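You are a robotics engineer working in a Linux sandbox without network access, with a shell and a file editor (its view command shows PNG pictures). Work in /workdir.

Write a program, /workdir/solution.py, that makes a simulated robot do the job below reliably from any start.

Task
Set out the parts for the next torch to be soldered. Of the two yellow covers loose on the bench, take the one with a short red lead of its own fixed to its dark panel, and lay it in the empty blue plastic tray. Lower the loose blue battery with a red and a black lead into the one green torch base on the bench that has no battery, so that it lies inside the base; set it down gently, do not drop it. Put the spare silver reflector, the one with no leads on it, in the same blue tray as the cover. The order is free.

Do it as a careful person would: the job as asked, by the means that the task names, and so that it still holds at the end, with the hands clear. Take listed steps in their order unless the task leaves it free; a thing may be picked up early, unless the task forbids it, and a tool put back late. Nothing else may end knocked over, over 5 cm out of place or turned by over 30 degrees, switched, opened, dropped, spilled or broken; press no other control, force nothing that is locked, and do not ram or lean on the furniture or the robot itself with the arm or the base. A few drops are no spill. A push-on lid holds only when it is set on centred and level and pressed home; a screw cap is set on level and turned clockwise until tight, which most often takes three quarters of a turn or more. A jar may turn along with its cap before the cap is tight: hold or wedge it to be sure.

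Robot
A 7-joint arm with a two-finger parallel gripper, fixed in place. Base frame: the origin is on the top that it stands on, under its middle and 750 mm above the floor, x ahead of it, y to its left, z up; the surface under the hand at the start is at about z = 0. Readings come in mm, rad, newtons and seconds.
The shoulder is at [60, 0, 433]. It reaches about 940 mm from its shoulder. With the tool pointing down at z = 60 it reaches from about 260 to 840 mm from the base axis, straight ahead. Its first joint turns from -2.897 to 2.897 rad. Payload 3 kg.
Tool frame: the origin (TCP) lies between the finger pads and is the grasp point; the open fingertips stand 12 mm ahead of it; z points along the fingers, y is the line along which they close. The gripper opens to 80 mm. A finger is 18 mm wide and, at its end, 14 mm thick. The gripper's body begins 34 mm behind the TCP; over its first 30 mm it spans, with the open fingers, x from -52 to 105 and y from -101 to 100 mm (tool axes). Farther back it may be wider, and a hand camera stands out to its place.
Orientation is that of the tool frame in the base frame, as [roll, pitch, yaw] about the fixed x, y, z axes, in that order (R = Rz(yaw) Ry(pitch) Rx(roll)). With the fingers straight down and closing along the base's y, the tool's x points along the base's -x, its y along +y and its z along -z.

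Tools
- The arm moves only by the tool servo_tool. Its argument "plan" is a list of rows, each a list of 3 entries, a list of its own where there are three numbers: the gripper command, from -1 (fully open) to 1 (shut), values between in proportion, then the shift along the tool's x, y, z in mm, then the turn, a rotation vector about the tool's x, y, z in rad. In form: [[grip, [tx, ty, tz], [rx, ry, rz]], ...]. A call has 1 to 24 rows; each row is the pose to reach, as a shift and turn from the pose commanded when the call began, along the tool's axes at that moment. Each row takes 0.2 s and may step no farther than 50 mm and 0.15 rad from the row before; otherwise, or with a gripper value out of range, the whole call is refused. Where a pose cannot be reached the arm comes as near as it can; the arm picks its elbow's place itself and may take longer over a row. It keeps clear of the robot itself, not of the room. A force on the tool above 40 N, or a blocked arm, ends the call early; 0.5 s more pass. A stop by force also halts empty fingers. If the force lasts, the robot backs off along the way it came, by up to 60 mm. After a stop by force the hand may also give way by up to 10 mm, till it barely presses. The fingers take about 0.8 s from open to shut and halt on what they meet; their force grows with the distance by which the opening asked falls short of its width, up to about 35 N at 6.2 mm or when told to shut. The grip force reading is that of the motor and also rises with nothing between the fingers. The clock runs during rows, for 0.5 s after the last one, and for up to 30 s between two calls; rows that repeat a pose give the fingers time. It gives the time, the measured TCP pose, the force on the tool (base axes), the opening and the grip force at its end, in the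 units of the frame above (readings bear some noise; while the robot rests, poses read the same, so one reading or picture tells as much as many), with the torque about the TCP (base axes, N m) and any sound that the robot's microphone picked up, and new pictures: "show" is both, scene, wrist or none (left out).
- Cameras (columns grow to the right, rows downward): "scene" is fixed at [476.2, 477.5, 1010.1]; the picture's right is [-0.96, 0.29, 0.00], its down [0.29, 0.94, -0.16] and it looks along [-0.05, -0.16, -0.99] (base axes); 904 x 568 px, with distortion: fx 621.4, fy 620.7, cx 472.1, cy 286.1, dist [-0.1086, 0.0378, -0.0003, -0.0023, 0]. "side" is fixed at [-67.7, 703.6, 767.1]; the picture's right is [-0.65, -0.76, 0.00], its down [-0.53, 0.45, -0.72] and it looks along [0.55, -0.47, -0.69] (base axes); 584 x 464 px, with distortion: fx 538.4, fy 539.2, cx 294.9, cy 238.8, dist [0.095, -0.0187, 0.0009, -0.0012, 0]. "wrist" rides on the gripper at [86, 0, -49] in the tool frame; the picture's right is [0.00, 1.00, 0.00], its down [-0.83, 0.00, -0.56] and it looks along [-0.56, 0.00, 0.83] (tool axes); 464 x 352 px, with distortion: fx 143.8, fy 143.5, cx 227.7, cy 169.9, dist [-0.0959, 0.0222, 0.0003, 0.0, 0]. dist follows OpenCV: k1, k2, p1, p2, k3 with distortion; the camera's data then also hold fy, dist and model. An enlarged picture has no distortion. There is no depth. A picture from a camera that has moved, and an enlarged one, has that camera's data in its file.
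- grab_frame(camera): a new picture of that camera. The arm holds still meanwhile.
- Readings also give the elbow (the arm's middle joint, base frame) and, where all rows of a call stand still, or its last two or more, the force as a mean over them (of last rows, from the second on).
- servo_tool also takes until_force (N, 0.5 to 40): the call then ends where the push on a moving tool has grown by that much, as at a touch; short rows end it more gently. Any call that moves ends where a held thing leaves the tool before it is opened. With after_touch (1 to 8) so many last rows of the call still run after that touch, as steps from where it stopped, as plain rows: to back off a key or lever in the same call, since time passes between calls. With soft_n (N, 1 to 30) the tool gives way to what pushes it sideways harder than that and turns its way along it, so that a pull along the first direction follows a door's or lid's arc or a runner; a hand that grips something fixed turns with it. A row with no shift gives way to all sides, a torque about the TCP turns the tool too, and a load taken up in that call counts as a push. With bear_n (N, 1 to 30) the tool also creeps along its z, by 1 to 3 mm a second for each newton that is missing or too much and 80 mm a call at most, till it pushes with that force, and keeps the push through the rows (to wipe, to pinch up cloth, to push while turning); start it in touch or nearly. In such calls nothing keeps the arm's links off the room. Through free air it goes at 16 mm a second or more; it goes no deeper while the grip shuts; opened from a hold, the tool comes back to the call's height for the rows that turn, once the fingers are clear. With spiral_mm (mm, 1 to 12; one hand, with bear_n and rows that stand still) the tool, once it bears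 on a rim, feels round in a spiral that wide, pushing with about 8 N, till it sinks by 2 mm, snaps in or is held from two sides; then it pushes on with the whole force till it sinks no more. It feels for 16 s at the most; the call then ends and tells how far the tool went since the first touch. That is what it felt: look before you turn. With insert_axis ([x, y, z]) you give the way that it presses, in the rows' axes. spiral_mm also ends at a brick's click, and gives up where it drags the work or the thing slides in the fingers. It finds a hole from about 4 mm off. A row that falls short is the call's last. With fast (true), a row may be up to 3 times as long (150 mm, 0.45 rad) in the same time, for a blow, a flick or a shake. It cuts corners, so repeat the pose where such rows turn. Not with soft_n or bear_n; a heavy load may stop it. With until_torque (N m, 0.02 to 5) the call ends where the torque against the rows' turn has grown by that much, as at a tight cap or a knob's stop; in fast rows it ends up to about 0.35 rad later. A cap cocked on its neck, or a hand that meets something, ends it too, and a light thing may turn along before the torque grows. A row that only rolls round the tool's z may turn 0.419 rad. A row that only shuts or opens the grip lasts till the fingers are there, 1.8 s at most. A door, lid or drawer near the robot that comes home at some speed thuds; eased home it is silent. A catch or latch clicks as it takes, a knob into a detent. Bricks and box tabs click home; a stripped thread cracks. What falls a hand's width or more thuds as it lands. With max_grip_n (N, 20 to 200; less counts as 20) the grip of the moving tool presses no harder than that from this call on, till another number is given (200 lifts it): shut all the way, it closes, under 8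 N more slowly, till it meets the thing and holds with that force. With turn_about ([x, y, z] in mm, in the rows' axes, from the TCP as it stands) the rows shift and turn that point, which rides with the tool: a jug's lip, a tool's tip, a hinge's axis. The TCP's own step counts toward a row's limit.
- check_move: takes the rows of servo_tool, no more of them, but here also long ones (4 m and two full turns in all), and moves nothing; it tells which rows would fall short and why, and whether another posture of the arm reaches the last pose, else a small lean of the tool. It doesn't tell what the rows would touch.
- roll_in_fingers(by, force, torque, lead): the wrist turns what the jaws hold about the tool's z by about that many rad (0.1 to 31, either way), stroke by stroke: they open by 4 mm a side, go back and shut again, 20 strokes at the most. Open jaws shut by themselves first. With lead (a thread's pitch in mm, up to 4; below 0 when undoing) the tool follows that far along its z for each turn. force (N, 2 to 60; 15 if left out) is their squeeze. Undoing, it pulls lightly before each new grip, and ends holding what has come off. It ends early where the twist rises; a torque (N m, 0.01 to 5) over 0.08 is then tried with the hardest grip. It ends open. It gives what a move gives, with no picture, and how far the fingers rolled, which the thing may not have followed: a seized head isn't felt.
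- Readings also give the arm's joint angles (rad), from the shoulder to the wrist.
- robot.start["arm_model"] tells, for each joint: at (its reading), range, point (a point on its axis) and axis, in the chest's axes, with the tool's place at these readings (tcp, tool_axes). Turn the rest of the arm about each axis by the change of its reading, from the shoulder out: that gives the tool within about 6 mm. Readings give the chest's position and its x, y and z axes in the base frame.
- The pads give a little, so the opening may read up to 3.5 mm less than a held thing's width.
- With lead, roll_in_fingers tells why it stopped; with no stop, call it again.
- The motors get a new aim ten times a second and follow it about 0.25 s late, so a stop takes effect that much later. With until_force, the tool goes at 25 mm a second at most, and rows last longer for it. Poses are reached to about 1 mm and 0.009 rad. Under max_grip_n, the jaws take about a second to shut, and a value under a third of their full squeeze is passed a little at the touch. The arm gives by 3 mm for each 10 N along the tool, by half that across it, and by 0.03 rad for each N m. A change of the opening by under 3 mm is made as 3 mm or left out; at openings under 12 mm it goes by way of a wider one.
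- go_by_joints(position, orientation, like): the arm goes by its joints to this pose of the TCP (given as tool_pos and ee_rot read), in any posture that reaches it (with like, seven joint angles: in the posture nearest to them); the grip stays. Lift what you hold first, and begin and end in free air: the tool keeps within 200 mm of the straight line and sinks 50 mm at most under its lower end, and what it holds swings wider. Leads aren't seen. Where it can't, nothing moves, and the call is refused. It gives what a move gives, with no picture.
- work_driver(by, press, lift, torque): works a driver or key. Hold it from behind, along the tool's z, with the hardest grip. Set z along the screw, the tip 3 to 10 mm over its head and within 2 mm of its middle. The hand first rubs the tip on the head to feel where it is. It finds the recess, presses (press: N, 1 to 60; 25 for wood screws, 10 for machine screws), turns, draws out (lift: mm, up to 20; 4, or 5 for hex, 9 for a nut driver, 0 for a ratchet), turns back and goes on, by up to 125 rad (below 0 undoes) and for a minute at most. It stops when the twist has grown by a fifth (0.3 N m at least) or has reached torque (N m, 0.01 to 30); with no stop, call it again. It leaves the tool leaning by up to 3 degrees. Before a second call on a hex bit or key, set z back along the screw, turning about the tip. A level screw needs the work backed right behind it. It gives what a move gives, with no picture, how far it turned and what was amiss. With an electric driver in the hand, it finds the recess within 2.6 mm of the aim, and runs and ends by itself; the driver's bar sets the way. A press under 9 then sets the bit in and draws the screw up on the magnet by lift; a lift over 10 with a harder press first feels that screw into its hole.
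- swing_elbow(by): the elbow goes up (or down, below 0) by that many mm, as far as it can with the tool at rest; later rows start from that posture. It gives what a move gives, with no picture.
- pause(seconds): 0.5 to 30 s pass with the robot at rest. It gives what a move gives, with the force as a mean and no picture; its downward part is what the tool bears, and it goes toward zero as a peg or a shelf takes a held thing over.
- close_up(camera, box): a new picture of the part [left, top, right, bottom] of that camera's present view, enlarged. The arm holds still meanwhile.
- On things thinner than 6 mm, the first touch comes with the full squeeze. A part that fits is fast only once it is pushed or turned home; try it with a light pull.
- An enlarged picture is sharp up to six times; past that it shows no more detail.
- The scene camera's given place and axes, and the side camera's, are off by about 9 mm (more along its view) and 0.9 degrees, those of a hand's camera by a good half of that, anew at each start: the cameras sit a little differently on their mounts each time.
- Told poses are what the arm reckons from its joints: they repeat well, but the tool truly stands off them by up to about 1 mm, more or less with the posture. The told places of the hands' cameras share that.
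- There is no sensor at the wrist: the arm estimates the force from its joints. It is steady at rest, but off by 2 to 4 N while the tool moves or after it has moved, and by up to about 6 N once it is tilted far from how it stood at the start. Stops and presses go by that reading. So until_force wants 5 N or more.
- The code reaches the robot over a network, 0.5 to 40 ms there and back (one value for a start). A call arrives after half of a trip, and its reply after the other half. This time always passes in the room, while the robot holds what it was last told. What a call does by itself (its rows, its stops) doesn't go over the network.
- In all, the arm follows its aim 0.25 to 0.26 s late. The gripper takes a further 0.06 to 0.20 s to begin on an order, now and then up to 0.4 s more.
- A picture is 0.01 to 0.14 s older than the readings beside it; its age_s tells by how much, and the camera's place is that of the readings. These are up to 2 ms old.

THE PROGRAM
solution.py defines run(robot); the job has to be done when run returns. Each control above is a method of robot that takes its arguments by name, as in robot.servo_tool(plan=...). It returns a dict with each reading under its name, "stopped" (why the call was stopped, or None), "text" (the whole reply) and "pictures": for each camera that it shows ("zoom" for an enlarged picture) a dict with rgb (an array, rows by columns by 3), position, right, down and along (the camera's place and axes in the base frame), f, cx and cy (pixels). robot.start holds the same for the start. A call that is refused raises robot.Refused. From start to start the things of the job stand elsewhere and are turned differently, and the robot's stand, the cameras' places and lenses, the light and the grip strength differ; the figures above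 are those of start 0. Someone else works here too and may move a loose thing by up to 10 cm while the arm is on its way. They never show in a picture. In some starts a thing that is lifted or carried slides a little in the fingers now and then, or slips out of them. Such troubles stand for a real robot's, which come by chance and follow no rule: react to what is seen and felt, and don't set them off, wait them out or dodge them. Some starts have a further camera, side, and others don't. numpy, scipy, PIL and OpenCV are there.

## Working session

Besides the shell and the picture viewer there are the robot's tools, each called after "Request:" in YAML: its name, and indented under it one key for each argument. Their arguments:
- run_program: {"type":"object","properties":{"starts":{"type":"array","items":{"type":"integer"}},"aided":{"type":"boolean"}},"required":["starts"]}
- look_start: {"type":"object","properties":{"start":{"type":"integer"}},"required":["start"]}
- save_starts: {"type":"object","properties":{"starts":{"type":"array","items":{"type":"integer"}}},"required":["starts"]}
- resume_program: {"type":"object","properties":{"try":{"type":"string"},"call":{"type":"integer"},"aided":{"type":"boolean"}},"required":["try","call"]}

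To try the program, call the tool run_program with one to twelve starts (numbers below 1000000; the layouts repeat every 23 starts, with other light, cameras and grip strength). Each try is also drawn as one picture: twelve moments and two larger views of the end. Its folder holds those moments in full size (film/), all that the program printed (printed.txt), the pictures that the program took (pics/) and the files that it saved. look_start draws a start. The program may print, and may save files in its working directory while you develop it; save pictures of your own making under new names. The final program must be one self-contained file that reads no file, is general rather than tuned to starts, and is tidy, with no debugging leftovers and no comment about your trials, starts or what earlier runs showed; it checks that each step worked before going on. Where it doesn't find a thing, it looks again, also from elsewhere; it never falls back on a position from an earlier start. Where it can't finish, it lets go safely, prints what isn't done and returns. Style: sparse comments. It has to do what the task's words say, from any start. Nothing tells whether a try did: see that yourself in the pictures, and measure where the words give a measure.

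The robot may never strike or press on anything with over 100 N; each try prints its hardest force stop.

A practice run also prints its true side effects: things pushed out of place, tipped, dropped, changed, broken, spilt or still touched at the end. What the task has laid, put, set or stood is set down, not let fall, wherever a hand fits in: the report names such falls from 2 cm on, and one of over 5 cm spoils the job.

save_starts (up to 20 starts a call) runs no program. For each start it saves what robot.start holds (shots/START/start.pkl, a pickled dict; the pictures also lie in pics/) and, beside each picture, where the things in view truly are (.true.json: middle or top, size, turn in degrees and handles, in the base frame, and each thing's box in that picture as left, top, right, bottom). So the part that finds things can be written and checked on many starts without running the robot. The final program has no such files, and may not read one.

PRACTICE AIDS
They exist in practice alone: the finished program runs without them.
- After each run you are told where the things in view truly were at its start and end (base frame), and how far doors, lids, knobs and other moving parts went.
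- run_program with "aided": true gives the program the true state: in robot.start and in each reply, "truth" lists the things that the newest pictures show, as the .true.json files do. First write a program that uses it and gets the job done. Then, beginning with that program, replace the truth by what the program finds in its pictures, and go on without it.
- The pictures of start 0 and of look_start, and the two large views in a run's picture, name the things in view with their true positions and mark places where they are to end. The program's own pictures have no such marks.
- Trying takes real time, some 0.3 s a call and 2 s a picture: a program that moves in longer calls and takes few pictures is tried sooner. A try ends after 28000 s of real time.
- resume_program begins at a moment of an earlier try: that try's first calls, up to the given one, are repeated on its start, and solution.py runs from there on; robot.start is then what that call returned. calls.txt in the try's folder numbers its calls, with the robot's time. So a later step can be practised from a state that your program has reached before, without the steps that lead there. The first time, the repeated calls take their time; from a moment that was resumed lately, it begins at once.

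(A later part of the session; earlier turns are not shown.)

```bash
cd /workdir; cat dev/p2.py; cat dev/inj.py; cat dev/dbg.py
```

```text
# ---------------------------------------------------------------- arm

class Setback(Exception):
    """A step did not go as planned."""


class Missing(Setback):
    """A thing was looked for everywhere in vain."""


SHOULDER = np.array([60., 0., 433.])
WRIST_NEAR, WRIST_FAR = 285., 718.


def tool_pose(p, heading, tilt=0., lean=0.):
    """Fingers down; tilt swings them towards the heading, which is the camera's side."""
    return Pose.at(p, heading, tilt, np.pi + lean)


def bearing(p):
    return np.arctan2(p[1], p[0] - SHOULDER[0])


def polar(pose):
    """Bearing, radius, height, heading against the bearing, tilt and lean."""
    heading = (pose.yaw - bearing(pose.p) - deg(45)) % (2 * np.pi) + deg(45)
    lean = np.arctan2(-pose.R[2, 1], -pose.R[2, 2])
    return np.array([bearing(pose.p), apart_xy(pose.p, SHOULDER), pose.p[2], heading, pose.pitch, lean])


def from_polar(c):
    return tool_pose([SHOULDER[0], 0, c[2]] + c[1] * unit(c[0]), c[0] + c[3], c[4], c[5])


def route(start, goal, step=40., turn=.13):
    """Poses on a way round the arm's first axis, so that the wrist never winds past its stops."""
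    a, b = polar(start), polar(goal)
    d = b - a
    length = np.linalg.norm(d[:3] * [max(a[1], b[1]), 1, 1])
    n = int(max(length / step, np.hypot(abs(d[0] + d[3]) + abs(d[5]), d[4]) / turn)) + 1
    return [from_polar(a + d * k / n) for k in range(1, n + 1)]


def stretch(pose):
    """The distance from the shoulder to the wrist."""
    z = pose.R[:, 2]
    back = pose.p - 207 * z - SHOULDER
    return np.hypot(np.linalg.norm(np.cross(back, z)) - 88, back @ z)


def strain(pose):
    """How awkward a tool pose is for the arm; infinite if it is out of reach."""
    (angle, radius, _, heading), length = polar(pose)[:4], stretch(pose)
    if not (WRIST_NEAR - 50 < length < WRIST_FAR and radius > 215 and deg(66) < heading < deg(384)):
        return np.inf
    outward = pose.R[:, 2] @ unit(angle) - .08 - .55 * ramp(radius, 520, 760)
    return (2 * ramp(length, WRIST_FAR - 16, WRIST_FAR) + 4 * ramp(length, WRIST_NEAR + 15, WRIST_NEAR - 50)
            + 40 * max(outward, 0) + 2 * ramp(abs(heading - deg(225)), deg(120), deg(160)))


def lifted(pose, height):
    """Raised to the height, and moved outwards where the arm would fold too far."""
    if pose.p[2] < height:
        pose = pose + (height - pose.p[2]) * UP
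        while stretch(pose) < WRIST_NEAR:
            pose = pose + 10 * unit(bearing(pose.p))
    return pose


def finger_solids(opening):
    solids = []
    for side in (-1, 1):
        y = lambda *widths: side * (opening / 2 + np.array(widths))
        solids.append(block([-9.5, 9.5], y(-.5, 15), [-6, 12]))
        solids.append(np.vstack([block([-11, 11], y(6, 17), [-5]), block([-12, 12], y(8, 38), [-34])]))
    return solids


def pad_solids(opening):
    """What the hand's camera sees of the dark finger pads."""
    solids = []
    for side in (-1, 1):
        y = lambda *widths: side * (opening / 2 + np.array(widths))
        solids.append(block([8.75], y(0, 8.6), [-5.6, 10]))
        solids.append(np.vstack([block([-7.3, 8.75], y(0, 7.1), [-5.6]), block([-7.3, 8.75], y(0), [10])]))
    return solids


def fingertips(opening):
    return block([-7, 7], np.outer([-1, 1], opening / 2 + np.array([1, 7, 14])).ravel(), [12])


PALM = block([-20, 21], np.linspace(-101, 101, 11), [-33])
HAND = np.vstack([PALM, block([-52, -36, 80, 108], [-15, 15], [-44])])


class Arm:
    def __init__(self, robot):
        self.robot, self.state = robot, robot.start
        self.grip = max(1 - self.width / 40, -1.)
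        self.posture = list(robot.start['joint angles'])
        self.stuck = False

    @property
    def pose(self):
        return Pose(self.state['tool_pos'], Rotation.from_euler('xyz', self.state['ee_rot']).as_matrix())

    @property
    def width(self):
        return float(self.state['width'])

    def rows(self, poses):
        here = self.pose.inv
        return [[self.grip, step.p.tolist(), Rotation.from_matrix(step.R).as_rotvec().tolist()]
                for step in (here @ pose for pose in poses)]

    def can_reach(self, goal):
        poses = route(self.pose, goal + 40 * UP, 90, .4) + [goal]
        return 'would fall short' not in self.robot.check_move(plan=self.rows(poses[-24:]))['text']

    def follow(self, poses, **options):
        """True if all poses were passed without a stop."""
        for k in range(0, len(poses), 24):
            rows = poses[k:k + 24]
            self.state = self.robot.servo_tool(plan=self.rows(rows), **options)
            if self.state['stopped']:
                return False
            distance, turn = self.pose.apart(rows[-1])
            if distance > 25 or turn > .08:
                self.stuck = True
                raise Setback('a move fell short')
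        return True

    def go(self, *goals):
        poses = [self.pose]
        for goal in goals:
            poses += route(poses[-1], goal)
        if not self.follow(poses[1:] + poses[-1:]):
            raise Setback('a move was stopped: ' + self.state['stopped'])
        if self.pose.apart(goals[-1])[0] > 8:
            raise Setback('a move ended off its goal')

    def travel(self, goal, height):
        """Up to at least this height, across, and down to the goal."""
        self.go(lifted(self.pose, height), lifted(goal, height), goal)

    def rise(self, by):
        self.follow(route(self.pose, self.pose + by * UP, 12))

    def lower(self, goal, step, force):
        """Goes down till the goal or a lasting touch; returns the height still to go."""
        for _ in range(4):
            before = self.pose.p[2]
            if self.follow(route(self.pose, goal, step) + [goal], until_force=force):
                break
            if before - self.pose.p[2] < 1.5 or self.pose.p[2] - goal.p[2] < 2:
                break
        return self.pose.p[2] - goal.p[2]

    def set_opening(self, opening):
        self.grip = float(np.clip(1 - opening / 40, -1, 1))
        self.follow([self.pose] * 2)

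    def raise_elbow(self):
        if abs(self.state['joint angles'][2]) > .55:
            self.state = self.robot.swing_elbow(by=250)

    def stand_by(self, turn, radius=480):
        """Goes to a high pose at this bearing, in the posture of the start."""
        if not self.stuck and self.pose.p[2] < 200:
            self.go(lifted(self.pose, 200))
        goal = from_polar([turn, radius, 320, np.pi, 0, 0])
        try:
            self.state = self.robot.go_by_joints(position=goal.p.tolist(), like=[turn, *self.posture[1:6], 0.],
                                                 orientation=Rotation.from_matrix(goal.R).as_euler('xyz').tolist())
        except self.robot.Refused:
            self.go(goal)
        self.stuck = False


class Cameras:
    def __init__(self, robot, arm):
        self.robot, self.arm, self.first = robot, arm, robot.start['pictures']
        self.mount = arm.pose.inv @ View(self.first['wrist']).camera
        self.correction, self.confidence = Pose(), 0.

    def fixed(self, camera):
        return View(self.robot.grab_frame(camera=camera)['pictures'][camera])

    def picture(self, points):
        if points is None:
            return self.robot.grab_frame(camera='wrist')['pictures']['wrist']
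        view = View(self.first['wrist'], self.arm.pose @ self.mount @ self.correction)
        pixels = np.clip(view.project(points), 0, view.size)
        half = view.size / 2 * max((np.ptp(pixels, axis=0) / view.size).max(), 1 / 6)
        middle = np.clip((pixels.min(0) + pixels.max(0)) / 2, half, view.size - half)
        box = np.r_[middle - half, middle + half].round().astype(int).tolist()
        return self.robot.close_up(camera='wrist', box=box)['pictures']['zoom']

    def wrist(self, points=None):
        """The hand camera's view, enlarged round the points if there are any."""
        view, tool = View(self.picture(points)), self.arm.pose
        view.camera = view.camera @ self.correction
        view.screens = [tool(solid) for solid in finger_solids(self.arm.width) + [np.vstack([PALM, PALM - 25 * UP])]]
        return view

    def calibrate(self):
        """Finds how the hand's camera really sits, from where it sees the finger pads."""
        opening = self.arm.width
        view = View(self.picture(self.arm.pose(block([-12, 12], [-opening / 2 - 18, opening / 2 + 18], [-12, 18]))), Pose())
        pads = Shape([self.mount.inv(solid) for solid in pad_solids(opening)], 'dark', 0,
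                     lambda points: np.abs(self.mount(points)[:, 1]) > opening / 2 + 2.5)
        pose, share = fit([(view, pads)], Pose(), [5, 5, 5, .005, .005, .005], (14, 9, 5, 2.5, 1.5), 1.)
        if share > self.confidence:
            self.correction, self.confidence = pose.inv, share


class Bench:
    """Rough heights of what stands about, judged from colours and sizes."""
    STEP, HALF = 4., 1100.
    FLAT, PART, FIXTURE, MACHINE = 3., 36., 58., 105.
    SPREAD = np.vstack([np.zeros((1, 3)), circle(4, 6), circle(9, 8)])[:, None, :2]

    def __init__(self):
        self.points = sheet(Pose(6 * UP), self.HALF, self.HALF, self.STEP)[0]
        self.heights = np.full(self.points.shape[:2], self.FIXTURE)

    def wider(self, mask, width):
        disc = cv2.getStructuringElement(cv2.MORPH_ELLIPSE, (int(width / self.STEP) | 1,) * 2)
        return cv2.morphologyEx(mask.astype(np.uint8), cv2.MORPH_OPEN, disc) > 0

    def note(self, view, reach, tray=None):
        pixels = view.project(self.points)
        seen = view.read(view.open, pixels) > .99
        seen &= np.linalg.norm(self.points[..., :2] - view.camera.p[:2], axis=2) < reach
        shows = {name: seen & (view.read(view.colours[name], pixels) > .5)
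                 for name in ('mat', 'yellow', 'green', 'blue', 'dark')}
        taken = seen & ~shows['mat']
        foreign = taken & ~(shows['yellow'] | shows['green'] | shows['blue'])
        heights = np.select([self.wider(shows['dark'], 44), self.wider(foreign, 44), self.wider(taken, 12), taken],
                            [self.MACHINE, self.FIXTURE, self.PART, self.FLAT], 0.)
        if tray is not None:
            x, y, _ = np.moveaxis(tray.inv(self.points), -1, 0)
            heights[shows['blue'] & (box_gap(x, y, *TRAY_HALF) < -4)] = 0.
        self.heights[seen] = heights[seen]

    def clear(self, view, solids):
        """Takes a thing off the map, with the ground that it hides in this view."""
        hidden = view.read(view.open - view.behind(solids).open, view.project(self.points)) > .01
        self.heights[cv2.dilate(hidden.astype(np.uint8), np.ones((3, 3))) > 0] = 0.

    def cells(self, xy):
        index = np.clip((xy + self.HALF) / self.STEP + .5, 0, len(self.heights) - 1).astype(int)
        return index[..., 1], index[..., 0]

    def room(self):
        """For each cell, the distance to the nearest thing."""
        return distance_transform_edt(self.heights < self.PART) * self.STEP

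    def excess(self, points):
        """How far things may stand above each point, for several small shifts of the points."""
        return self.heights[self.cells(points[:, :2] + self.SPREAD)] - points[:, 2]

    def crowding(self, points):
        risk = ramp(self.excess(points), -2, 8)
        return 3 * risk.max(1).mean() + 3 * risk.mean()

# ---- fault injection (dev only)
_F=dict(armed=None,done=set())
_rng=None
def _once(key,p=1.):
    if key in _F['done'] or not any(key.startswith(k) for k in FAULTS): return False
    _F['done'].add(key); return _rng.random()<p
_follow=Arm.follow
def _fw(self,poses,**o):
    if _F['armed'] is not None and not o and len(poses)>2:
        k=max(1,int(len(poses)*_F['armed'])); _F['armed']=None
        _follow(self,poses[:k]); w=self.width
        self.state=self.robot.servo_tool(plan=[[float(np.clip(1-(w+14)/40,-1,1)),[0,0,0],[0,0,0]]]*2)
        self.state=dict(self.robot.servo_tool(plan=[[1.,[0,0,0],[0,0,0]]]*2)); self.state['stopped']='INJECTED slip'
        log('INJECT slip at',self.pose); return False
    return _follow(self,poses,**o)
Arm.follow=_fw
_carry=Job.carry
def _cy(self,goal):
    key='slip '+self.holding+('-ends' if self.arm.width>55 else '')
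    if _once(key): _F['armed']=_rng.uniform(.1,1.)
    return _carry(self,goal)
Job.carry=_cy
def _shift(self,name):
    d=_rng.uniform(40,100)*unit(_rng.uniform(0,7)); p=self.where[name]
    self.where[name]=Pose(p.p+d,Pose.at([0,0,0],_rng.uniform(-.4,.4)).R@p.R); log('INJECT moved',name,d)
_pick=Job.pick
def _pk(self,name,grasps):
    if _once('move '+name):
        _shift(self,name)
        if name=='reflector': grasps=reflector_grasps(self.where[name])
    return _pick(self,name,grasps)
Job.pick=_pk
_put=Job.put
def _pt(self,target,place,**o):
    if _once('move '+target+self.holding): _shift(self,target)
    return _put(self,target,place,**o)
Job.put=_pt
_confirm=Job.confirm
def _cf(self,name):
    r=_confirm(self,name)
    if r and not self.holding and name in('cover','reflector','battery') and _once('slide '+name+str(self.arm.width>75)):
        ends=self.arm.width>75
        T=self.arm.pose+(-HOVER)*UP
        tw=np.array([_rng.choice([-1,1])*_rng.uniform(2,4.5 if ends else 6),0,-_rng.uniform(0,2 if ends else 3.5),0,-_rng.uniform(-.15,.15)*(name!='cover' or .5),0])
        self.where[name]=T@Pose.twist(tw)@T.inv@self.where[name]; log('INJECT slide expect',-tw[:3],-np.degrees(tw[3:]))
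    return r
Job.confirm=_cf
_run2=run
def run(robot):
    global _rng
    _rng=np.random.default_rng(int(abs(robot.start['pictures']['scene']['position'][0])*10)+SEED); _run2(robot)


# ---- dev logging
import builtins, pickle, time, traceback
_NM={'cover':'cover with a red lead','base':'empty torch base','tray':'finished goods tray','battery':'wired battery','reflector':'spare reflector'}
_S=dict(n=0,t=0,T={},depth=0)
def log(*a): open('log.txt','a').write('%3d %5.1f %s'%(_S['n'],_S['t'],' '*_S['depth'])+' '.join(map(_f,a))+'\n')
def _f(a):
    if isinstance(a,Pose): return '<%.1f %.1f %.1f y%.1f p%.1f r%.1f>'%(*a.p,np.degrees(a.yaw),np.degrees(a.pitch),np.degrees(np.arctan2(a.R[2,1],a.R[2,2])))
    if isinstance(a,(float,np.floating)): return '%.2f'%a
    if isinstance(a,np.ndarray): return str(np.round(a,1).tolist()) if a.size<8 else '[..]'
    if isinstance(a,(list,tuple)): return '('+' '.join(map(_f,a[:5]))+')' if len(a)<9 else '(%d)'%len(a)
    if a is None or isinstance(a,(str,int,bool,np.bool_)): return str(a)
    return '.'
def print(*a): log('!!',*map(str,a)); builtins.print('[%d]'%_S['n'],*[str(x)[:110] for x in a])
class _Robot:
    def __init__(s,r): s.r=r; s.start=r.start; s.Refused=r.Refused
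    def __getattr__(s,k):
        def call(**kw):
            out=getattr(s.r,k)(**kw); _S['n']+=1; _S['t']=out.get('t',_S['t'])
            for t in out.get('truth',[]):
                if 'yaw' in t: _S['T'][t['name']]=t
            if k=='check_move':
                if 'fall short' in out['text']: log('check',out['text'][:300].replace('\n',' '))
            elif out.get('stopped'): log('stop',out['stopped'][:90],np.array(out['tool_pos']),np.array(out['ft_force']),out['width'])
            if k=='servo_tool':
                for l in out['text'].split('\n'):
                    if any(w in l for w in('sound','heard','short','thud','click')): log('TEXT',l[:200])
            return out
        return call
def _trace(cls,name,after=None):
    fn=getattr(cls,name)
    def w(self,*a,**k):
        _S['depth']+=1
        try: r=fn(self,*a,**k)
        finally: _S['depth']-=1
        log(name,*a,'->',r,*(after(self,*a) if after else ())); return r
    setattr(cls,name,w)
def _truth(j,name,*a):
    t=_S['T'].get(_NM[name]); return ('|',j.where.get(name))+(('true',np.array(t['centre']),t['yaw'],t['tilt']) if t else ())
def _hold(j):
    d=j.grasp.tool@j.held; return ('slide',j.grasp.tool.inv.R@d.p,np.degrees(j.grasp.tool.inv.R@Rotation.from_matrix(d.R).as_rotvec()),'w',j.arm.width,'z',j.arm.pose.p[2])
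for _n in('examine','confirm'): _trace(Job,_n,_truth)
_trace(Job,'check_hold',_hold)
for _n in('choose','set_down','press_home','into_tray','into_base'): _trace(Job,_n)
_trace(Job,'look_over',lambda j,p:(np.array(j.arm.state['joint angles']),))
_trace(Arm,'lower',lambda a,*k:(np.array(a.state['ft_force']),a.width,np.array(a.state['joint angles'])))
_trace(Cameras,'calibrate',lambda c:(c.correction.p,c.confidence))
_fit=fit
def fit(sights,start,*a,**k):
    r=_fit(sights,start,*a,**k); log('  fit',sights[0][1].colour,len(sights),r[1],'moved',start.apart(r[0])[0]); return r
_choose=Job.choose
def _ch(self,options):
    o=sorted(options,key=lambda o:o[0]); log('  options',[(c,np.degrees(polar(t))[3:],polar(t)[1]) for c,t,_ in o[:2]]); 
    cv2.imwrite('map%03d.png'%_S['n'],np.clip(self.bench.heights[::-1]**.5*24,0,255).astype(np.uint8))
    return _choose(self,options)
Job.choose=_ch
_run=run
def run(robot):
    try: _run(_Robot(robot))
    except Exception: log(traceback.format_exc()); builtins.print(traceback.format_exc()[-500:])
```

```bash
cd /workdir; cat dev/p1.py
```

```text
"""Sets out torch parts: cover and reflector into the tray, battery into the empty base.

Lengths are in mm, angles in rad. A part's frame has x towards its head and z up.
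"""
from collections import namedtuple
from copy import copy
from functools import cached_property
from itertools import product

import cv2
import numpy as np
from scipy.linalg import eigh
from scipy.ndimage import distance_transform_edt, maximum_filter
from scipy.optimize import least_squares
from scipy.spatial.transform import Rotation

deg = np.radians
UP = np.array([0., 0., 1.])


# ---------------------------------------------------------------- geometry

def unit(angle):
    return np.array([np.cos(angle), np.sin(angle), 0.])


def wrap(angle):
    return (angle + np.pi) % (2 * np.pi) - np.pi


def ramp(x, lo, hi):
    return np.clip((x - lo) / (hi - lo), 0, 1)


def between(x, lo, hi):
    return (x > lo) & (x < hi)


def circle(radius, n=12):
    return np.array([radius * unit(a) for a in np.linspace(0, 2 * np.pi, n, endpoint=False)])


def block(xs, ys, zs):
    return np.array(list(product(xs, ys, zs)), float)


class Pose:
    def __init__(self, p=(0, 0, 0), R=np.eye(3)):
        self.p, self.R = np.array(p, float), np.array(R, float)

    @staticmethod
    def at(p, yaw=0., pitch=0., roll=0.):
        """A positive pitch raises the x axis."""
        return Pose(p, Rotation.from_euler('ZYX', [yaw, -pitch, roll]).as_matrix())

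    @staticmethod
    def twist(x):
        return Pose(x[:3], Rotation.from_rotvec(x[3:]).as_matrix())

    def __matmul__(self, other):
        return Pose(self(other.p), self.R @ other.R)

    def __call__(self, points):
        return np.asarray(points, float) @ self.R.T + self.p

    def __add__(self, shift):
        return Pose(self.p + shift, self.R)

    @property
    def inv(self):
        return Pose(-self.R.T @ self.p, self.R.T)

    @property
    def yaw(self):
        return np.arctan2(self.R[1, 0], self.R[0, 0])

    @property
    def pitch(self):
        return np.arcsin(np.clip(self.R[2, 0], -1, 1))

    def apart(self, other):
        return np.linalg.norm(self.p - other.p), Rotation.from_matrix(self.R.T @ other.R).magnitude()


def apart_xy(a, b):
    return np.hypot(a[0] - b[0], a[1] - b[1])


# ---------------------------------------------------------------- pictures

class View:
    """A picture, its camera's pose and soft colour classes."""

    def __init__(self, picture, camera=None):
        self.rgb = np.asarray(picture['rgb'])
        self.camera = camera or Pose(picture['position'],
                                     np.array([picture['right'], picture['down'], picture['along']]).T)
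        self.f = np.array([picture['f'], picture.get('fy', picture['f'])])
        self.centre = np.array([picture['cx'], picture['cy']])
        self.dist = np.array(picture.get('dist', np.zeros(5)), float)
        self.size = np.array(self.rgb.shape[1::-1])
        self.screens = []

    def project(self, points):
        q = self.camera.inv(points)
        n = q[..., :2] / np.maximum(q[..., 2:], 1.)
        x, y = n[..., 0], n[..., 1]
        k1, k2, p1, p2, k3 = self.dist
        r = np.minimum(x * x + y * y, 9.)
        gain = 1 + r * (k1 + r * (k2 + r * k3))
        n = np.stack([x * gain + 2 * p1 * x * y + p2 * (r + 2 * x * x),
                      y * gain + 2 * p2 * x * y + p1 * (r + 2 * y * y)], -1)
        return np.clip(self.centre + self.f * n, -2e4, 2e4)

    def scale(self, point):
        return self.f[0] / max(self.camera.inv(point)[2], 20.)

    def hull(self, points):
        return cv2.convexHull(self.project(points).astype(np.float32))

    def behind(self, solids):
        view = copy(self)
        view.screens = self.screens + list(solids)
        view.__dict__.pop('open', None)
        return view

    @cached_property
    def open(self):
        """Where the hand and what it holds do not hide the bench."""
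        mask = np.ones(self.rgb.shape[:2], np.float32)
        for points in self.screens:
            cv2.fillConvexPoly(mask, self.hull(points).round().astype(np.int32), 0.)
        return mask

    @cached_property
    def colours(self):
        rgb = cv2.GaussianBlur(self.rgb.astype(np.float32), (0, 0), .7)
        r, g, b = np.moveaxis(np.log(rgb + 10), -1, 0)
        u, v = r - g, b - g
        grey = ramp(np.abs(u), .36, .22) * ramp(np.abs(v), .3, .18)
        glare = ramp(rgb[..., 0], 170, 225) * ramp(v, -.02, -.14)
        return {
            'yellow': np.maximum(ramp(v, -.35, -.8), glare) * ramp(u, -.4, -.2) * ramp(u, .36, .22),
            'green': ramp(v, -.08, -.36) * ramp(u, -.08, -.25),
            'blue': ramp(v, .12, .28),
            'cell': ramp(v, .08, .22) * ramp(u, -.6, -.4),
            'white': ramp(rgb[..., 0], 90, 170) * grey,
            'silver': ramp(rgb[..., 0], 40, 85) * grey,
            'red': ramp(u, .3, .6) * ramp(v, -.45, -.25),
            'dark': ramp(rgb[..., 1], 110, 70) * grey,
            'mat': ramp(u, -.3, -.45) * ramp(np.abs(v - .04), .22, .14),
        }

    def read(self, image, pixels):
        pixels = pixels.astype(np.float32)
        return cv2.remap(image, pixels[..., 0], pixels[..., 1], cv2.INTER_LINEAR)

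    def sample(self, colour, points):
        """The colour class at a grid of points in space."""
        image, pixels = self.colours[colour] * self.open, self.project(points)
        step = np.linalg.norm(np.diff(pixels, axis=1)[len(pixels) // 2, pixels.shape[1] // 2 - 1])
        if 1.5 < step < 40:
            image = cv2.GaussianBlur(image, (0, 0), .4 * step)
        return self.read(image, pixels)


def sheet(pose, half_x, half_y, step):
    """A grid of points on the pose's xy plane, with their x and y."""
    nx, ny = int(half_x / step), int(half_y / step)
    x, y = np.meshgrid(np.arange(-nx, nx + 1) * step, np.arange(-ny, ny + 1) * step)
    return pose(np.dstack([x, y, 0 * x])), x, y


# ---------------------------------------------------------------- shapes

# solids: convex point sets; edges: which outline points can be trusted.
Shape = namedtuple('Shape', 'solids colour radius edges', defaults=[lambda points: True])
# A way of lying: the frame's height and pitch, and the colours seen from above at a height.
Lie = namedtuple('Lie', 'z pitch seen_at yaws pattern')

SHELL_SLOPE = deg(4)
SHELL_X, SHELL_Y = [-83.2, 36, 40, 46, 56, 70, 82], [20.3, 20.9, 24.1, 26.3, 27.4, 27.5, 26.5]
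LEAD_PAD = np.array([27., -8., 13.])
BAY = np.array([-32.8, -4., 14.])
TRAY_HALF, TRAY_FLOOR, TRAY_TOP = np.array([100., 70.]), 3., 30.
CELL_HALF, CELL_R = 32.5, 9.
RIM_R, RIM_Z = 23., 28.


def rim_height(x):
    return 21.2 + np.tan(SHELL_SLOPE) * x


def shell_solids():
    body = [[x, s * (y - inset), rim_height(x) - depth] for x, y in zip(SHELL_X[:2], SHELL_Y)
            for s in (-1, 1) for inset, depth in ((0, 0), (2.3, 14))]
    head = [[x, y * np.cos(a), rim_height(x) - y * np.sin(a)] for x, y in zip(SHELL_X[1:], SHELL_Y[1:])
            for a in np.linspace(0, np.pi, 13)]
    return [np.array(body), np.array(head)]


def drum(half, radius):
    return np.array([[x, y, z] for x in (-half, half) for y, z, _ in circle(radius, 40)])


def box_gap(x, y, half_x, half_y):
    return np.maximum(np.abs(x) - half_x, np.abs(y) - half_y)


def shell_gap(x, y):
    return box_gap(x, y, 83, np.interp(x, SHELL_X, SHELL_Y))


def cover_pattern(x, y):
    gap, panel = shell_gap(x, y), box_gap(x + 10, y, 44, 14)
    return [('yellow', .8, (gap < 0) & (panel > 2)), ('dark', .2, panel < -4),
            ('yellow', -.3, panel < -4), ('yellow', -.8, between(gap, 4, 12))]


def base_pattern(x, y):
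    gap = shell_gap(x, y)
    return [('green', .9, gap < -1), ('white', .1, box_gap(x + 74, y, 4, 13) < 0),
            ('green', -.9, between(gap, 4, 13))]


def tray_pattern(x, y):
    gap = box_gap(x, y, *TRAY_HALF)
    return [('blue', .7, between(gap, -14, -1)), ('blue', .3, gap < -14), ('blue', -1, between(gap, 4, 16))]


def cell_pattern(x, y):
    gap = box_gap(x, y, CELL_HALF, CELL_R)
    return [('cell', 1, gap < -1), ('cell', -1, between(gap, 2, 9))]


def ring_pattern(squash):
    def pattern(x, y):
        r = np.hypot(x / squash, y)
        return [('white', 1, between(r, RIM_R - 4, RIM_R)), ('white', -1.2, between(r, RIM_R + 3, RIM_R + 9))]
    return pattern


SHAPES = {
    'cover': Shape(shell_solids(), 'yellow', 88, lambda points: points[:, 0] < 76),
    'base': Shape(shell_solids(), 'green', 88, lambda points: points[:, 0] < 76),
    'tray': Shape([block([-100, 100], [-70, 70], [0, TRAY_TOP])], 'blue', 124),
    'battery': Shape([drum(CELL_HALF - .7, CELL_R - .15)], 'cell', 35),
    'reflector': Shape([drum(1.4, RIM_R)], 'silver', 24),
}
# The reflector's frame lies in its rim, with x out of its mouth.
LIES = {
    'cover': [Lie(0, 0, 16, range(0, 360, 10), cover_pattern)],
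    'base': [Lie(0, 0, 17, range(0, 360, 10), base_pattern)],
    'tray': [Lie(0, 0, 22, range(0, 180, 5), tray_pattern)],
    'battery': [Lie(CELL_R, 0, CELL_R, range(0, 180, 10), cell_pattern)],
    'reflector': [Lie(RIM_Z - 1.4, deg(90), RIM_Z, [0], ring_pattern(1.)),
                  Lie(20.5, deg(27), 21, range(0, 360, 15), ring_pattern(.45)),
                  Lie(1.4, deg(-90), 3, [0], ring_pattern(1.))],
}


def spot(view, name, centre, reach, step, lies, least=.3, most=10):
    """Likely poses of a part within reach of centre, best first, as (score, pose)."""
    rim = SHAPES[name].radius + 16
    _, kx, ky = sheet(Pose(), rim, rim, step)
    found = []
    for lie in lies:
        points = sheet(Pose([centre[0], centre[1], lie.seen_at]), reach + rim, reach + rim, step)[0]
        colours = sorted({term[0] for term in lie.pattern(kx, ky)})
        image = np.dstack([view.sample(c, points) for c in colours])
        scores = []
        for yaw in deg(list(lie.yaws)):
            kernel = np.zeros(kx.shape + (len(colours),), np.float32)
            c, s = np.cos(yaw), np.sin(yaw)
            for colour, weight, area in lie.pattern(c * kx + s * ky, c * ky - s * kx):
                kernel[..., colours.index(colour)] += weight * area / max(area.sum(), 1)
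            scores.append(cv2.matchTemplate(image, kernel, cv2.TM_CCORR))
        best, turn = np.max(scores, 0), np.argmax(scores, 0)
        pad = len(kx) // 2
        for i, j in np.argwhere((best > least) & (best == maximum_filter(best, int(36 / step)))):
            p = np.r_[points[i + pad, j + pad, :2], lie.z]
            if apart_xy(p, centre) <= reach:
                found.append((float(best[i, j]), Pose.at(p, deg(lie.yaws[turn[i, j]]), lie.pitch)))
    kept = []
    for score, pose in sorted(found, key=lambda f: -f[0]):
        if all(apart_xy(pose.p, other.p) > max(.6 * SHAPES[name].radius, 22) for _, other in kept):
            kept.append((score, pose))
    return kept[:most]


def outline(view, shape, pose, spacing):
    """Points on a shape's silhouette, in its own frame, and their outward normals in the picture."""
    hulls = [view.hull(pose(solid)) for solid in shape.solids]
    points, normals = [], []
    for k, solid in enumerate(shape.solids):
        pixels = view.project(pose(solid))
        order = cv2.convexHull(pixels.astype(np.float32), returnPoints=False)[:, 0]
        corners = solid[order]
        lengths = np.linalg.norm(np.roll(corners, -1, 0) - corners, axis=1)
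        ends = np.cumsum(lengths)
        s = np.arange(spacing / 2, ends[-1], spacing)
        i = np.searchsorted(ends, s)
        along = corners[(i + 1) % len(order)] - corners[i]
        p = corners[i] + along * (1 - (ends[i] - s) / lengths[i])[:, None]
        q = view.project(pose(p))
        t = view.project(pose(p + along * .01)) - q
        n = t[:, ::-1] * [1, -1] / np.maximum(np.linalg.norm(t, axis=1, keepdims=True), 1e-9)
        n *= np.sign(((q - pixels.mean(0)) * n).sum(1))[:, None]
        free = [all(cv2.pointPolygonTest(h, (float(x), float(y)), False) < 0
                    for m, h in enumerate(hulls) if m != k) for x, y in q + 2 * n]
        keep = np.array(free) & shape.edges(p)
        points.append(p[keep])
        normals.append(n[keep])
    return np.vstack(points), np.vstack(normals)


def find_edges(view, shape, pose, reach, spacing):
    """For each visible outline point, the nearest place where the shape's colour ends."""
    points, normals = outline(view, shape, pose, spacing)
    pixels = view.project(pose(points))
    scale = view.scale(pose(points.mean(0)))
    margin = np.array([-1, 0, 1]) * max(1.2 * scale, 2)
    seen = view.read(view.open, pixels[:, None] + normals[:, None] * margin[:, None]).min(1) > .99
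    if seen.sum() < 6:
        return None
    points, normals, pixels = points[seen], normals[seen], pixels[seen]
    window, span = max(int(round(2.2 * scale)), 3), int(2 * reach * scale) + 3
    offsets = np.arange(-span - window, span + window + 1) / 2
    lines = pixels[:, None] + normals[:, None] * offsets[:, None]
    profile = view.read(view.colours[shape.colour], lines)
    kernel = np.r_[np.arange(1, window + 1), 0, -np.arange(window, 0, -1)] / (window * (window + 1) / 2)
    step = cv2.filter2D(profile * 1., -1, kernel[None]) * (view.read(view.open, lines) > .99)
    step, offsets = step[:, window:-window], offsets[window:-window]
    best = np.argmax(step * np.exp(-.6 * (offsets / offsets[-1]) ** 2), 1)
    near = np.abs(np.arange(len(offsets)) - best[:, None]) <= window // 2 + 1
    peak = (step * near).max(1)
    weight = np.maximum(step - .7 * peak[:, None], 0) * near + 1e-9 * near
    shift = (weight * offsets).sum(1) / weight.sum(1)
    return points, normals, pixels + normals * shift[:, None], ramp(peak, .12, .45), scale


def fit(sights, start, sigma, reaches=(9, 5, 2.5, 1.5), spacing=2.5):
    """Moves a shape from start until its outline lies on the edges in (view, shape) pairs.

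    sigma is the expected error of start in its own frame. Returns the pose and the share
    of the visible outline that lies on an edge, in the direction where that is least.
    """
    sigma = np.array(sigma, float)
    free = sigma > 0

    def placed(x):
        full = np.zeros(6)
        full[free] = x * sigma[free]
        return start @ Pose.twist(full)

    def misses(pose):
        return np.concatenate([((view.project(pose(p)) - target) * n).sum(1) / scale
                               for view, (p, n, target, _, scale) in edges])

    x = np.zeros(free.sum())
    for reach in reaches:
        edges = [(view, find_edges(view, shape, placed(x), reach, spacing)) for view, shape in sights]
        edges = [(view, e) for view, e in edges if e is not None]
        if not edges:
            return start, 0.
        trust = np.concatenate([e[3] for _, e in edges])
        for _ in range(3):
            weight = np.sqrt(trust / (1 + (misses(placed(x)) / (.3 * reach)) ** 2)) / .6
            x = least_squares(lambda y: np.r_[weight * misses(placed(y)), y], x, max_nfev=6).x
    pose = placed(x)
    miss = misses(pose)
    slopes = np.array([misses(pose + shift) - miss for shift in np.eye(3)[:2]])
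    on_edge = (np.abs(miss) < 1.2) & (trust > .4)
    share = eigh(slopes * on_edge @ slopes.T + np.eye(2), slopes @ slopes.T + np.eye(2), eigvals_only=True)[0]
    return pose, float(min(share, on_edge.mean()))


# ---------------------------------------------------------------- telling look-alikes apart

def level(pose, z):
    return Pose.at([pose.p[0], pose.p[1], z], pose.yaw)


def coverage(view, colour, pose, area, half=110):
    """The share of an area on the pose's plane that has the colour."""
    points, x, y = sheet(pose, half, half, 2.)
    inside = area(x, y)
    return float(view.sample(colour, points)[inside].mean())


def lead_run(view, pose, radii, area=lambda x, y: True):
    """The share of circles round the pose that a red lead crosses."""
    points, x, y = sheet(pose, max(radii) + 1, max(radii) + 1, .5)
    red, r = view.sample('red', points) * area(x, y), np.hypot(x, y)
    return float(np.mean([red[np.abs(r - radius) < 1].max() for radius in radii]))


def on_bench(view, name, pose):
    """How far the part is ringed by the bench's mat or the tray's floor."""
    gap = {'tray': lambda x, y: box_gap(x, y, *TRAY_HALF),
           'battery': lambda x, y: box_gap(x, y, CELL_HALF, CELL_R),
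           'reflector': lambda x, y: np.hypot(x, y) - RIM_R}.get(name, shell_gap)
    grounds = ['mat'] if name == 'tray' else ['mat', 'blue']
    return sum(coverage(view, ground, level(pose, 8), lambda x, y: between(gap(x, y), 8, 26), 130)
               for ground in grounds)


def has_own_lead(view, cover):
    inside = lambda x, y: np.abs(y + LEAD_PAD[1]) < 15
    return ramp(lead_run(view, cover @ Pose(LEAD_PAD), range(4, 30, 2), inside), .45, .8)


def is_empty(view, base):
    return ramp(coverage(view, 'cell', base @ Pose(BAY), lambda x, y: box_gap(x, y, 30, 12) < 0, 32), .3, .1)


def is_loose(view, battery):
    sides = [coverage(view, 'green', level(battery, 16),
                      lambda x, y: (np.abs(x) < 30) & between(side * y, 10, 18), 32) for side in (-1, 1)]
    return ramp(min(sides) + .3 * max(sides), .6, .3)


def has_no_leads(view, reflector):
    return ramp(lead_run(view, level(reflector, 22), range(25, 37, 2)), .8, .4)


def leads_first(view, battery):
    """The battery's pose with x towards its leads, as far as they show."""
    flipped = battery @ Pose.at([0, 0, 0], np.pi)
    red = [lead_run(view, level(pose @ Pose([CELL_HALF, 0, 0]), pose.p[2]), range(4, 22, 2), lambda x, y: x > -6)
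           for pose in (battery, flipped)]
    return flipped if red[1] > red[0] + .1 else battery


IS_RIGHT = {'cover': has_own_lead, 'base': is_empty, 'battery': is_loose, 'reflector': has_no_leads,
            'tray': lambda view, tray: 1.}
```

```bash
cd /workdir; ls runs | tail -8; cat runs/029_start72/log.txt | grep -v "  fit" | grep -v options | cut -c1-200 | tail -60
```

```text
027_start73
028_start70
028_start74
028_start78
029_start71
029_start72
029_start74
029_start78
137 145.4  check_hold -> None slide [2.0, -0.1, 0.1] [0.0, 1.1, 0.4] w 16.90 z 55.50
140 148.3   lower <356.0 338.3 25.9 y-101.0 p-1.1 r-180.0> 4 6 -> -0.06 [1.0, -1.4, -1.4] 16.90 [0.8, 0.7, 0.0, 2.4, 0.0, -0.0, -0.6]
141 151.0    stop stopped in row 11: the force on the tool changed by as much as was asked; the commanded po [356.1, 338.6, 17.4] [-0.7, -1.6, 0.4] 16.90
142 152.2    stop stopped in row 3: the force on the tool changed by as much as was asked; the commanded pos [356.1, 338.6, 17.3] [0.3, -1.6, 0.2] 16.90
142 152.2   lower <356.0 338.3 9.9 y-101.0 p-1.1 r-180.0> 1 5 -> 7.44 [0.3, -1.6, 0.2] 16.90 [0.8, 0.8, 0.0, 2.4, 0.0, -0.0, -0.6]
144 154.8  set_down <355.8 336.5 9.0 y-101.3 p0.0 r0.0> -> None
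144 154.8 into_base battery -> False
147 158.8  look_over [519.5, 294.8, 0.0] -> . [0.8, 0.7, -0.1, 1.8, -0.0, 0.9, -0.4]
148 158.8  examine base <519.5 294.8 0.0 y120.0 p0.0 r0.0> -> <520.9 294.5 0.0 y124.0 p0.0 r-0.0> | <519.5 294.8 0.0 y124.1 p0.0 r-0.0> true [520.0, 294.0, 11.0] 124.00 4
150 161.4  look_over [355.8, 336.8, 10.4] -> . [1.0, 0.5, -0.0, 2.2, -0.1, 0.8, -0.3]
151 161.4  examine battery <357.8 338.8 9.0 y80.0 p0.0 r0.0> -> <356.7 339.6 9.0 y-101.1 p-0.0 r-0.0> | <355.8 336.8 10.4 y-101.1 p0.0 r-0.1> true [356.0, 338.0, 9.0] -101.00 11
152 161.4  choose (86) -> (<0.0 0.0 15.5 y90.0 p0.0 r180.0> 80 (60 66.50) 0.00)
155 166.4  confirm battery -> True | <356.7 338.8 9.0 y-101.0 p0.0 r-0.0> true [356.0, 338.0, 9.0] -101.00 11
157 169.8  lower <356.7 338.8 24.5 y-11.0 p-0.0 r180.0> 4 6 -> 0.20 [0.5, -0.5, -1.4] 79.70 [0.7, 0.7, 0.0, 2.4, -0.5, 0.1, -1.7]
160 172.9  check_hold -> None slide [0.8, -0.2, -0.0] [-0.9, 0.0, -1.0] w 63.90 z 64.30
163 179.0  INJECT slip at <465.0 310.5 69.0 y-89.7 p-0.2 r179.2>
163 179.0 !! a move was stopped: INJECTED slip
163 179.0 !! the battery slipped out
167 183.6  look_over [520.9, 294.5, 0.0] -> . [0.8, 0.6, -0.1, 1.9, -0.2, 0.8, -0.8]
168 183.6  examine base <520.9 297.5 0.0 y120.0 p0.0 r0.0> -> <521.1 295.1 0.0 y124.1 p0.0 r-0.0> | <520.9 294.5 0.0 y124.0 p0.0 r-0.0> true [520.0, 295.0, 11.0] 125.00 4
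170 185.3  look_over [465.0, 309.8, 53.5] -> . [0.9, 0.5, -0.1, 2.1, -0.2, 0.7, -0.7]
171 185.3  examine battery <457.0 279.8 9.0 y150.0 p0.0 r0.0> -> <458.8 278.7 9.0 y146.1 p-0.0 r-0.0> | <465.0 309.8 53.5 y-178.7 p1.6 r-0.2> true [459.0, 277.0, 9.0] 146.00 150
172 185.3  choose (86) -> (<0.0 0.0 15.5 y90.0 p0.0 r180.0> 80 (60 66.50) 0.00)
175 188.9  confirm battery -> True | <459.0 278.1 9.0 y146.1 p-0.0 r-0.0> true [459.0, 277.0, 9.0] 146.00 150
177 192.2  lower <459.0 278.1 24.5 y-123.9 p-0.0 r-180.0> 4 6 -> -0.30 [0.5, -2.2, -1.3] 79.90 [0.7, 0.8, -0.0, 2.3, 0.2, 0.1, -0.5]
180 195.1  check_hold -> None slide [2.5, -0.1, -0.5] [0.3, -0.0, 0.3] w 63.90 z 64.00
182 197.1  check_hold -> None slide [1.5, -0.2, -0.0] [0.9, -0.0, 1.2] w 63.90 z 69.20
183 197.1  confirm base -> True | <520.9 295.5 0.0 y124.1 p-0.0 r0.0> true [520.0, 295.0, 11.0] 125.00 4
185 200.2   lower <544.2 270.9 39.5 y-144.7 p-0.0 r177.1> 4 6 -> -0.09 [-0.6, -1.6, -1.2] 63.90 [0.6, 0.8, -0.1, 2.1, 0.3, 0.3, -0.4]
186 203.4    stop stopped in row 13: the force on the tool changed by as much as was asked; the commanded po [544.8, 270.1, 30.2] [-0.1, -2.6, 0.3] 63.90
187 205.1   lower <544.2 270.9 25.5 y-144.7 p-0.0 r177.1> 1 12 -> 4.21 [-0.9, -8.5, 8.5] 63.90 [0.6, 0.8, -0.0, 2.0, 0.3, 0.3, -0.4]
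189 208.3  set_down <542.6 270.5 14.0 y124.1 p2.0 r0.0> -> None
189 208.3 into_base battery -> False
192 211.4  look_over [520.9, 295.5, 0.0] -> . [0.7, 0.7, -0.2, 1.7, 0.1, 1.0, -0.1]
193 211.4  examine base <520.9 295.5 0.0 y120.0 p0.0 r0.0> -> <523.1 294.1 0.0 y125.2 p0.0 r0.0> | <520.9 295.5 0.0 y124.1 p-0.0 r0.0> true [521.0, 294.0, 11.0] 126.00 4
194 211.4  look_over [543.2, 270.0, 14.2] -> . [0.7, 0.7, -0.2, 1.7, 0.1, 1.0, -0.1]
195 211.4  examine battery <545.2 268.0 9.0 y130.0 p0.0 r0.0> -> <544.1 270.2 15.1 y125.5 p4.3 r0.2> | <543.2 270.0 14.2 y124.1 p2.4 r0.1> true [543.0, 270.0, 15.0] 126.00 149
196 211.4   choose ((1.05 <544.1 270.2 35.0 y35.2 p0.0 r180.0> <544.1 270.2 35.0 y35.2 p0.0 r180.0>) (0.00 <544.1 270.2 35.0 y-144.8 p0.0 r180.0> <544.1 270.2 35.0 y-144.8 p0.0 r180.0>)) -> <544.1 270
199 215.2   confirm base -> True | <522.7 294.5 0.0 y125.2 p-0.0 r0.0> true [521.0, 294.0, 11.0] 126.00 4
200 217.4   lower <544.1 270.2 49.0 y-144.8 p0.0 r180.0> 4 6 -> 0.20 [0.0, -2.0, -0.5] 0.00 [0.7, 0.8, -0.1, 2.1, 0.3, 0.3, -0.3]
201 221.8    stop stopped in row 20: the force on the tool changed by as much as was asked; the commanded po [544.6, 271.1, 36.5] [0.6, -1.5, -0.2] 0.00
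202 223.7    stop stopped in row 7: the force on the tool changed by as much as was asked; the commanded pos [544.4, 270.2, 36.3] [0.9, -1.0, 1.0] 0.00
202 223.7   lower <544.1 270.2 30.0 y-144.8 p0.0 r180.0> 1 12 -> 6.30 [0.9, -1.0, 1.0] 0.00 [0.6, 0.8, -0.1, 2.1, 0.3, 0.3, -0.3]
203 224.9  press_home <544.1 270.2 15.1 y125.5 p4.3 r0.2> -> True
203 224.9 into_base battery -> False
206 228.4  look_over [522.7, 294.5, 0.0] -> . [0.7, 0.7, -0.2, 1.7, 0.1, 1.0, -0.1]
207 228.4  examine base <522.7 294.5 0.0 y120.0 p0.0 r0.0> -> <523.2 293.8 0.0 y125.2 p0.0 r0.0> | <522.7 294.5 0.0 y125.2 p-0.0 r0.0> true [521.0, 294.0, 11.0] 126.00 4
208 228.4  look_over [544.1, 270.2, 15.1] -> . [0.7, 0.7, -0.2, 1.7, 0.1, 1.0, -0.1]
209 228.4  examine battery <544.1 268.2 9.0 y130.0 p0.0 r0.0> -> <544.4 269.9 14.9 y125.4 p5.5 r0.2> | <544.1 270.2 15.1 y125.5 p4.3 r0.2> true [543.0, 270.0, 14.0] 126.00 146
209 228.4 into_base battery -> True
211 232.1  look_over [188.4, 315.4, 0.0] -> . [1.1, 0.3, 0.0, 2.5, -0.0, 0.6, 0.0]
212 232.1  examine tray <188.4 315.4 0.0 y165.0 p0.0 r0.0> -> <189.5 315.0 0.0 y166.4 p0.0 r0.0> | <188.4 315.4 0.0 y166.5 p0.0 r0.0> true [188.0, 314.0, 15.0] -103.00 0
213 232.1  look_over [192.8, 330.8, 0.0] -> . [1.1, 0.3, 0.0, 2.5, -0.0, 0.6, 0.0]
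214 232.1  examine cover <192.8 324.8 0.0 y-20.0 p0.0 r0.0> -> <192.8 325.7 0.0 y-22.1 p-0.0 r-0.0> | <192.8 330.8 0.0 y-12.7 p-0.0 r-0.0> true [194.0, 324.0, 12.0] -22.00 176
214 232.1 into_tray cover -> True
216 234.3  look_over [274.9, 343.6, 26.6] -> . [1.1, 0.4, -0.1, 2.3, 0.0, 0.7, -0.0]
217 234.3  examine reflector <276.9 343.6 26.6 y0.0 p90.0 r0.0> -> <275.6 343.1 26.6 y-149.2 p90.0 r149.2> | <274.9 343.6 26.6 y-77.7 p90.0 r77.7> true [278.0, 342.0, 24.0] -103.00 16
217 234.3 into_tray reflector -> True
217 234.3 into_base battery -> True
217 234.3 !! All three parts are in place.
```

```bash
cd /workdir; ls runs/029_start72 runs/029_start72/film; ls runs/029_start72/pics | tail -8
```

```text
runs/029_start72:
calls.txt
film
film.png
log.txt
map015.png
map024.png
map035.png
map044.png
map063.png
map072.png
map094.png
map104.png
map116.png
map126.png
map130.png
map134.png
map151.png
map171.png
map195.png
pics
printed.txt
solution.py

runs/029_start72/film:
00_0s.png
01_17s.png
02_34s.png
03_53s.png
04_70s.png
05_87s.png
06_105s.png
07_124s.png
08_148s.png
09_176s.png
10_208s.png
11_234s.png
243_wrist.json
243_wrist.png
244_zoom.json
244_zoom.png
247_wrist.json
247_wrist.png
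248_zoom.json
248_zoom.png
```

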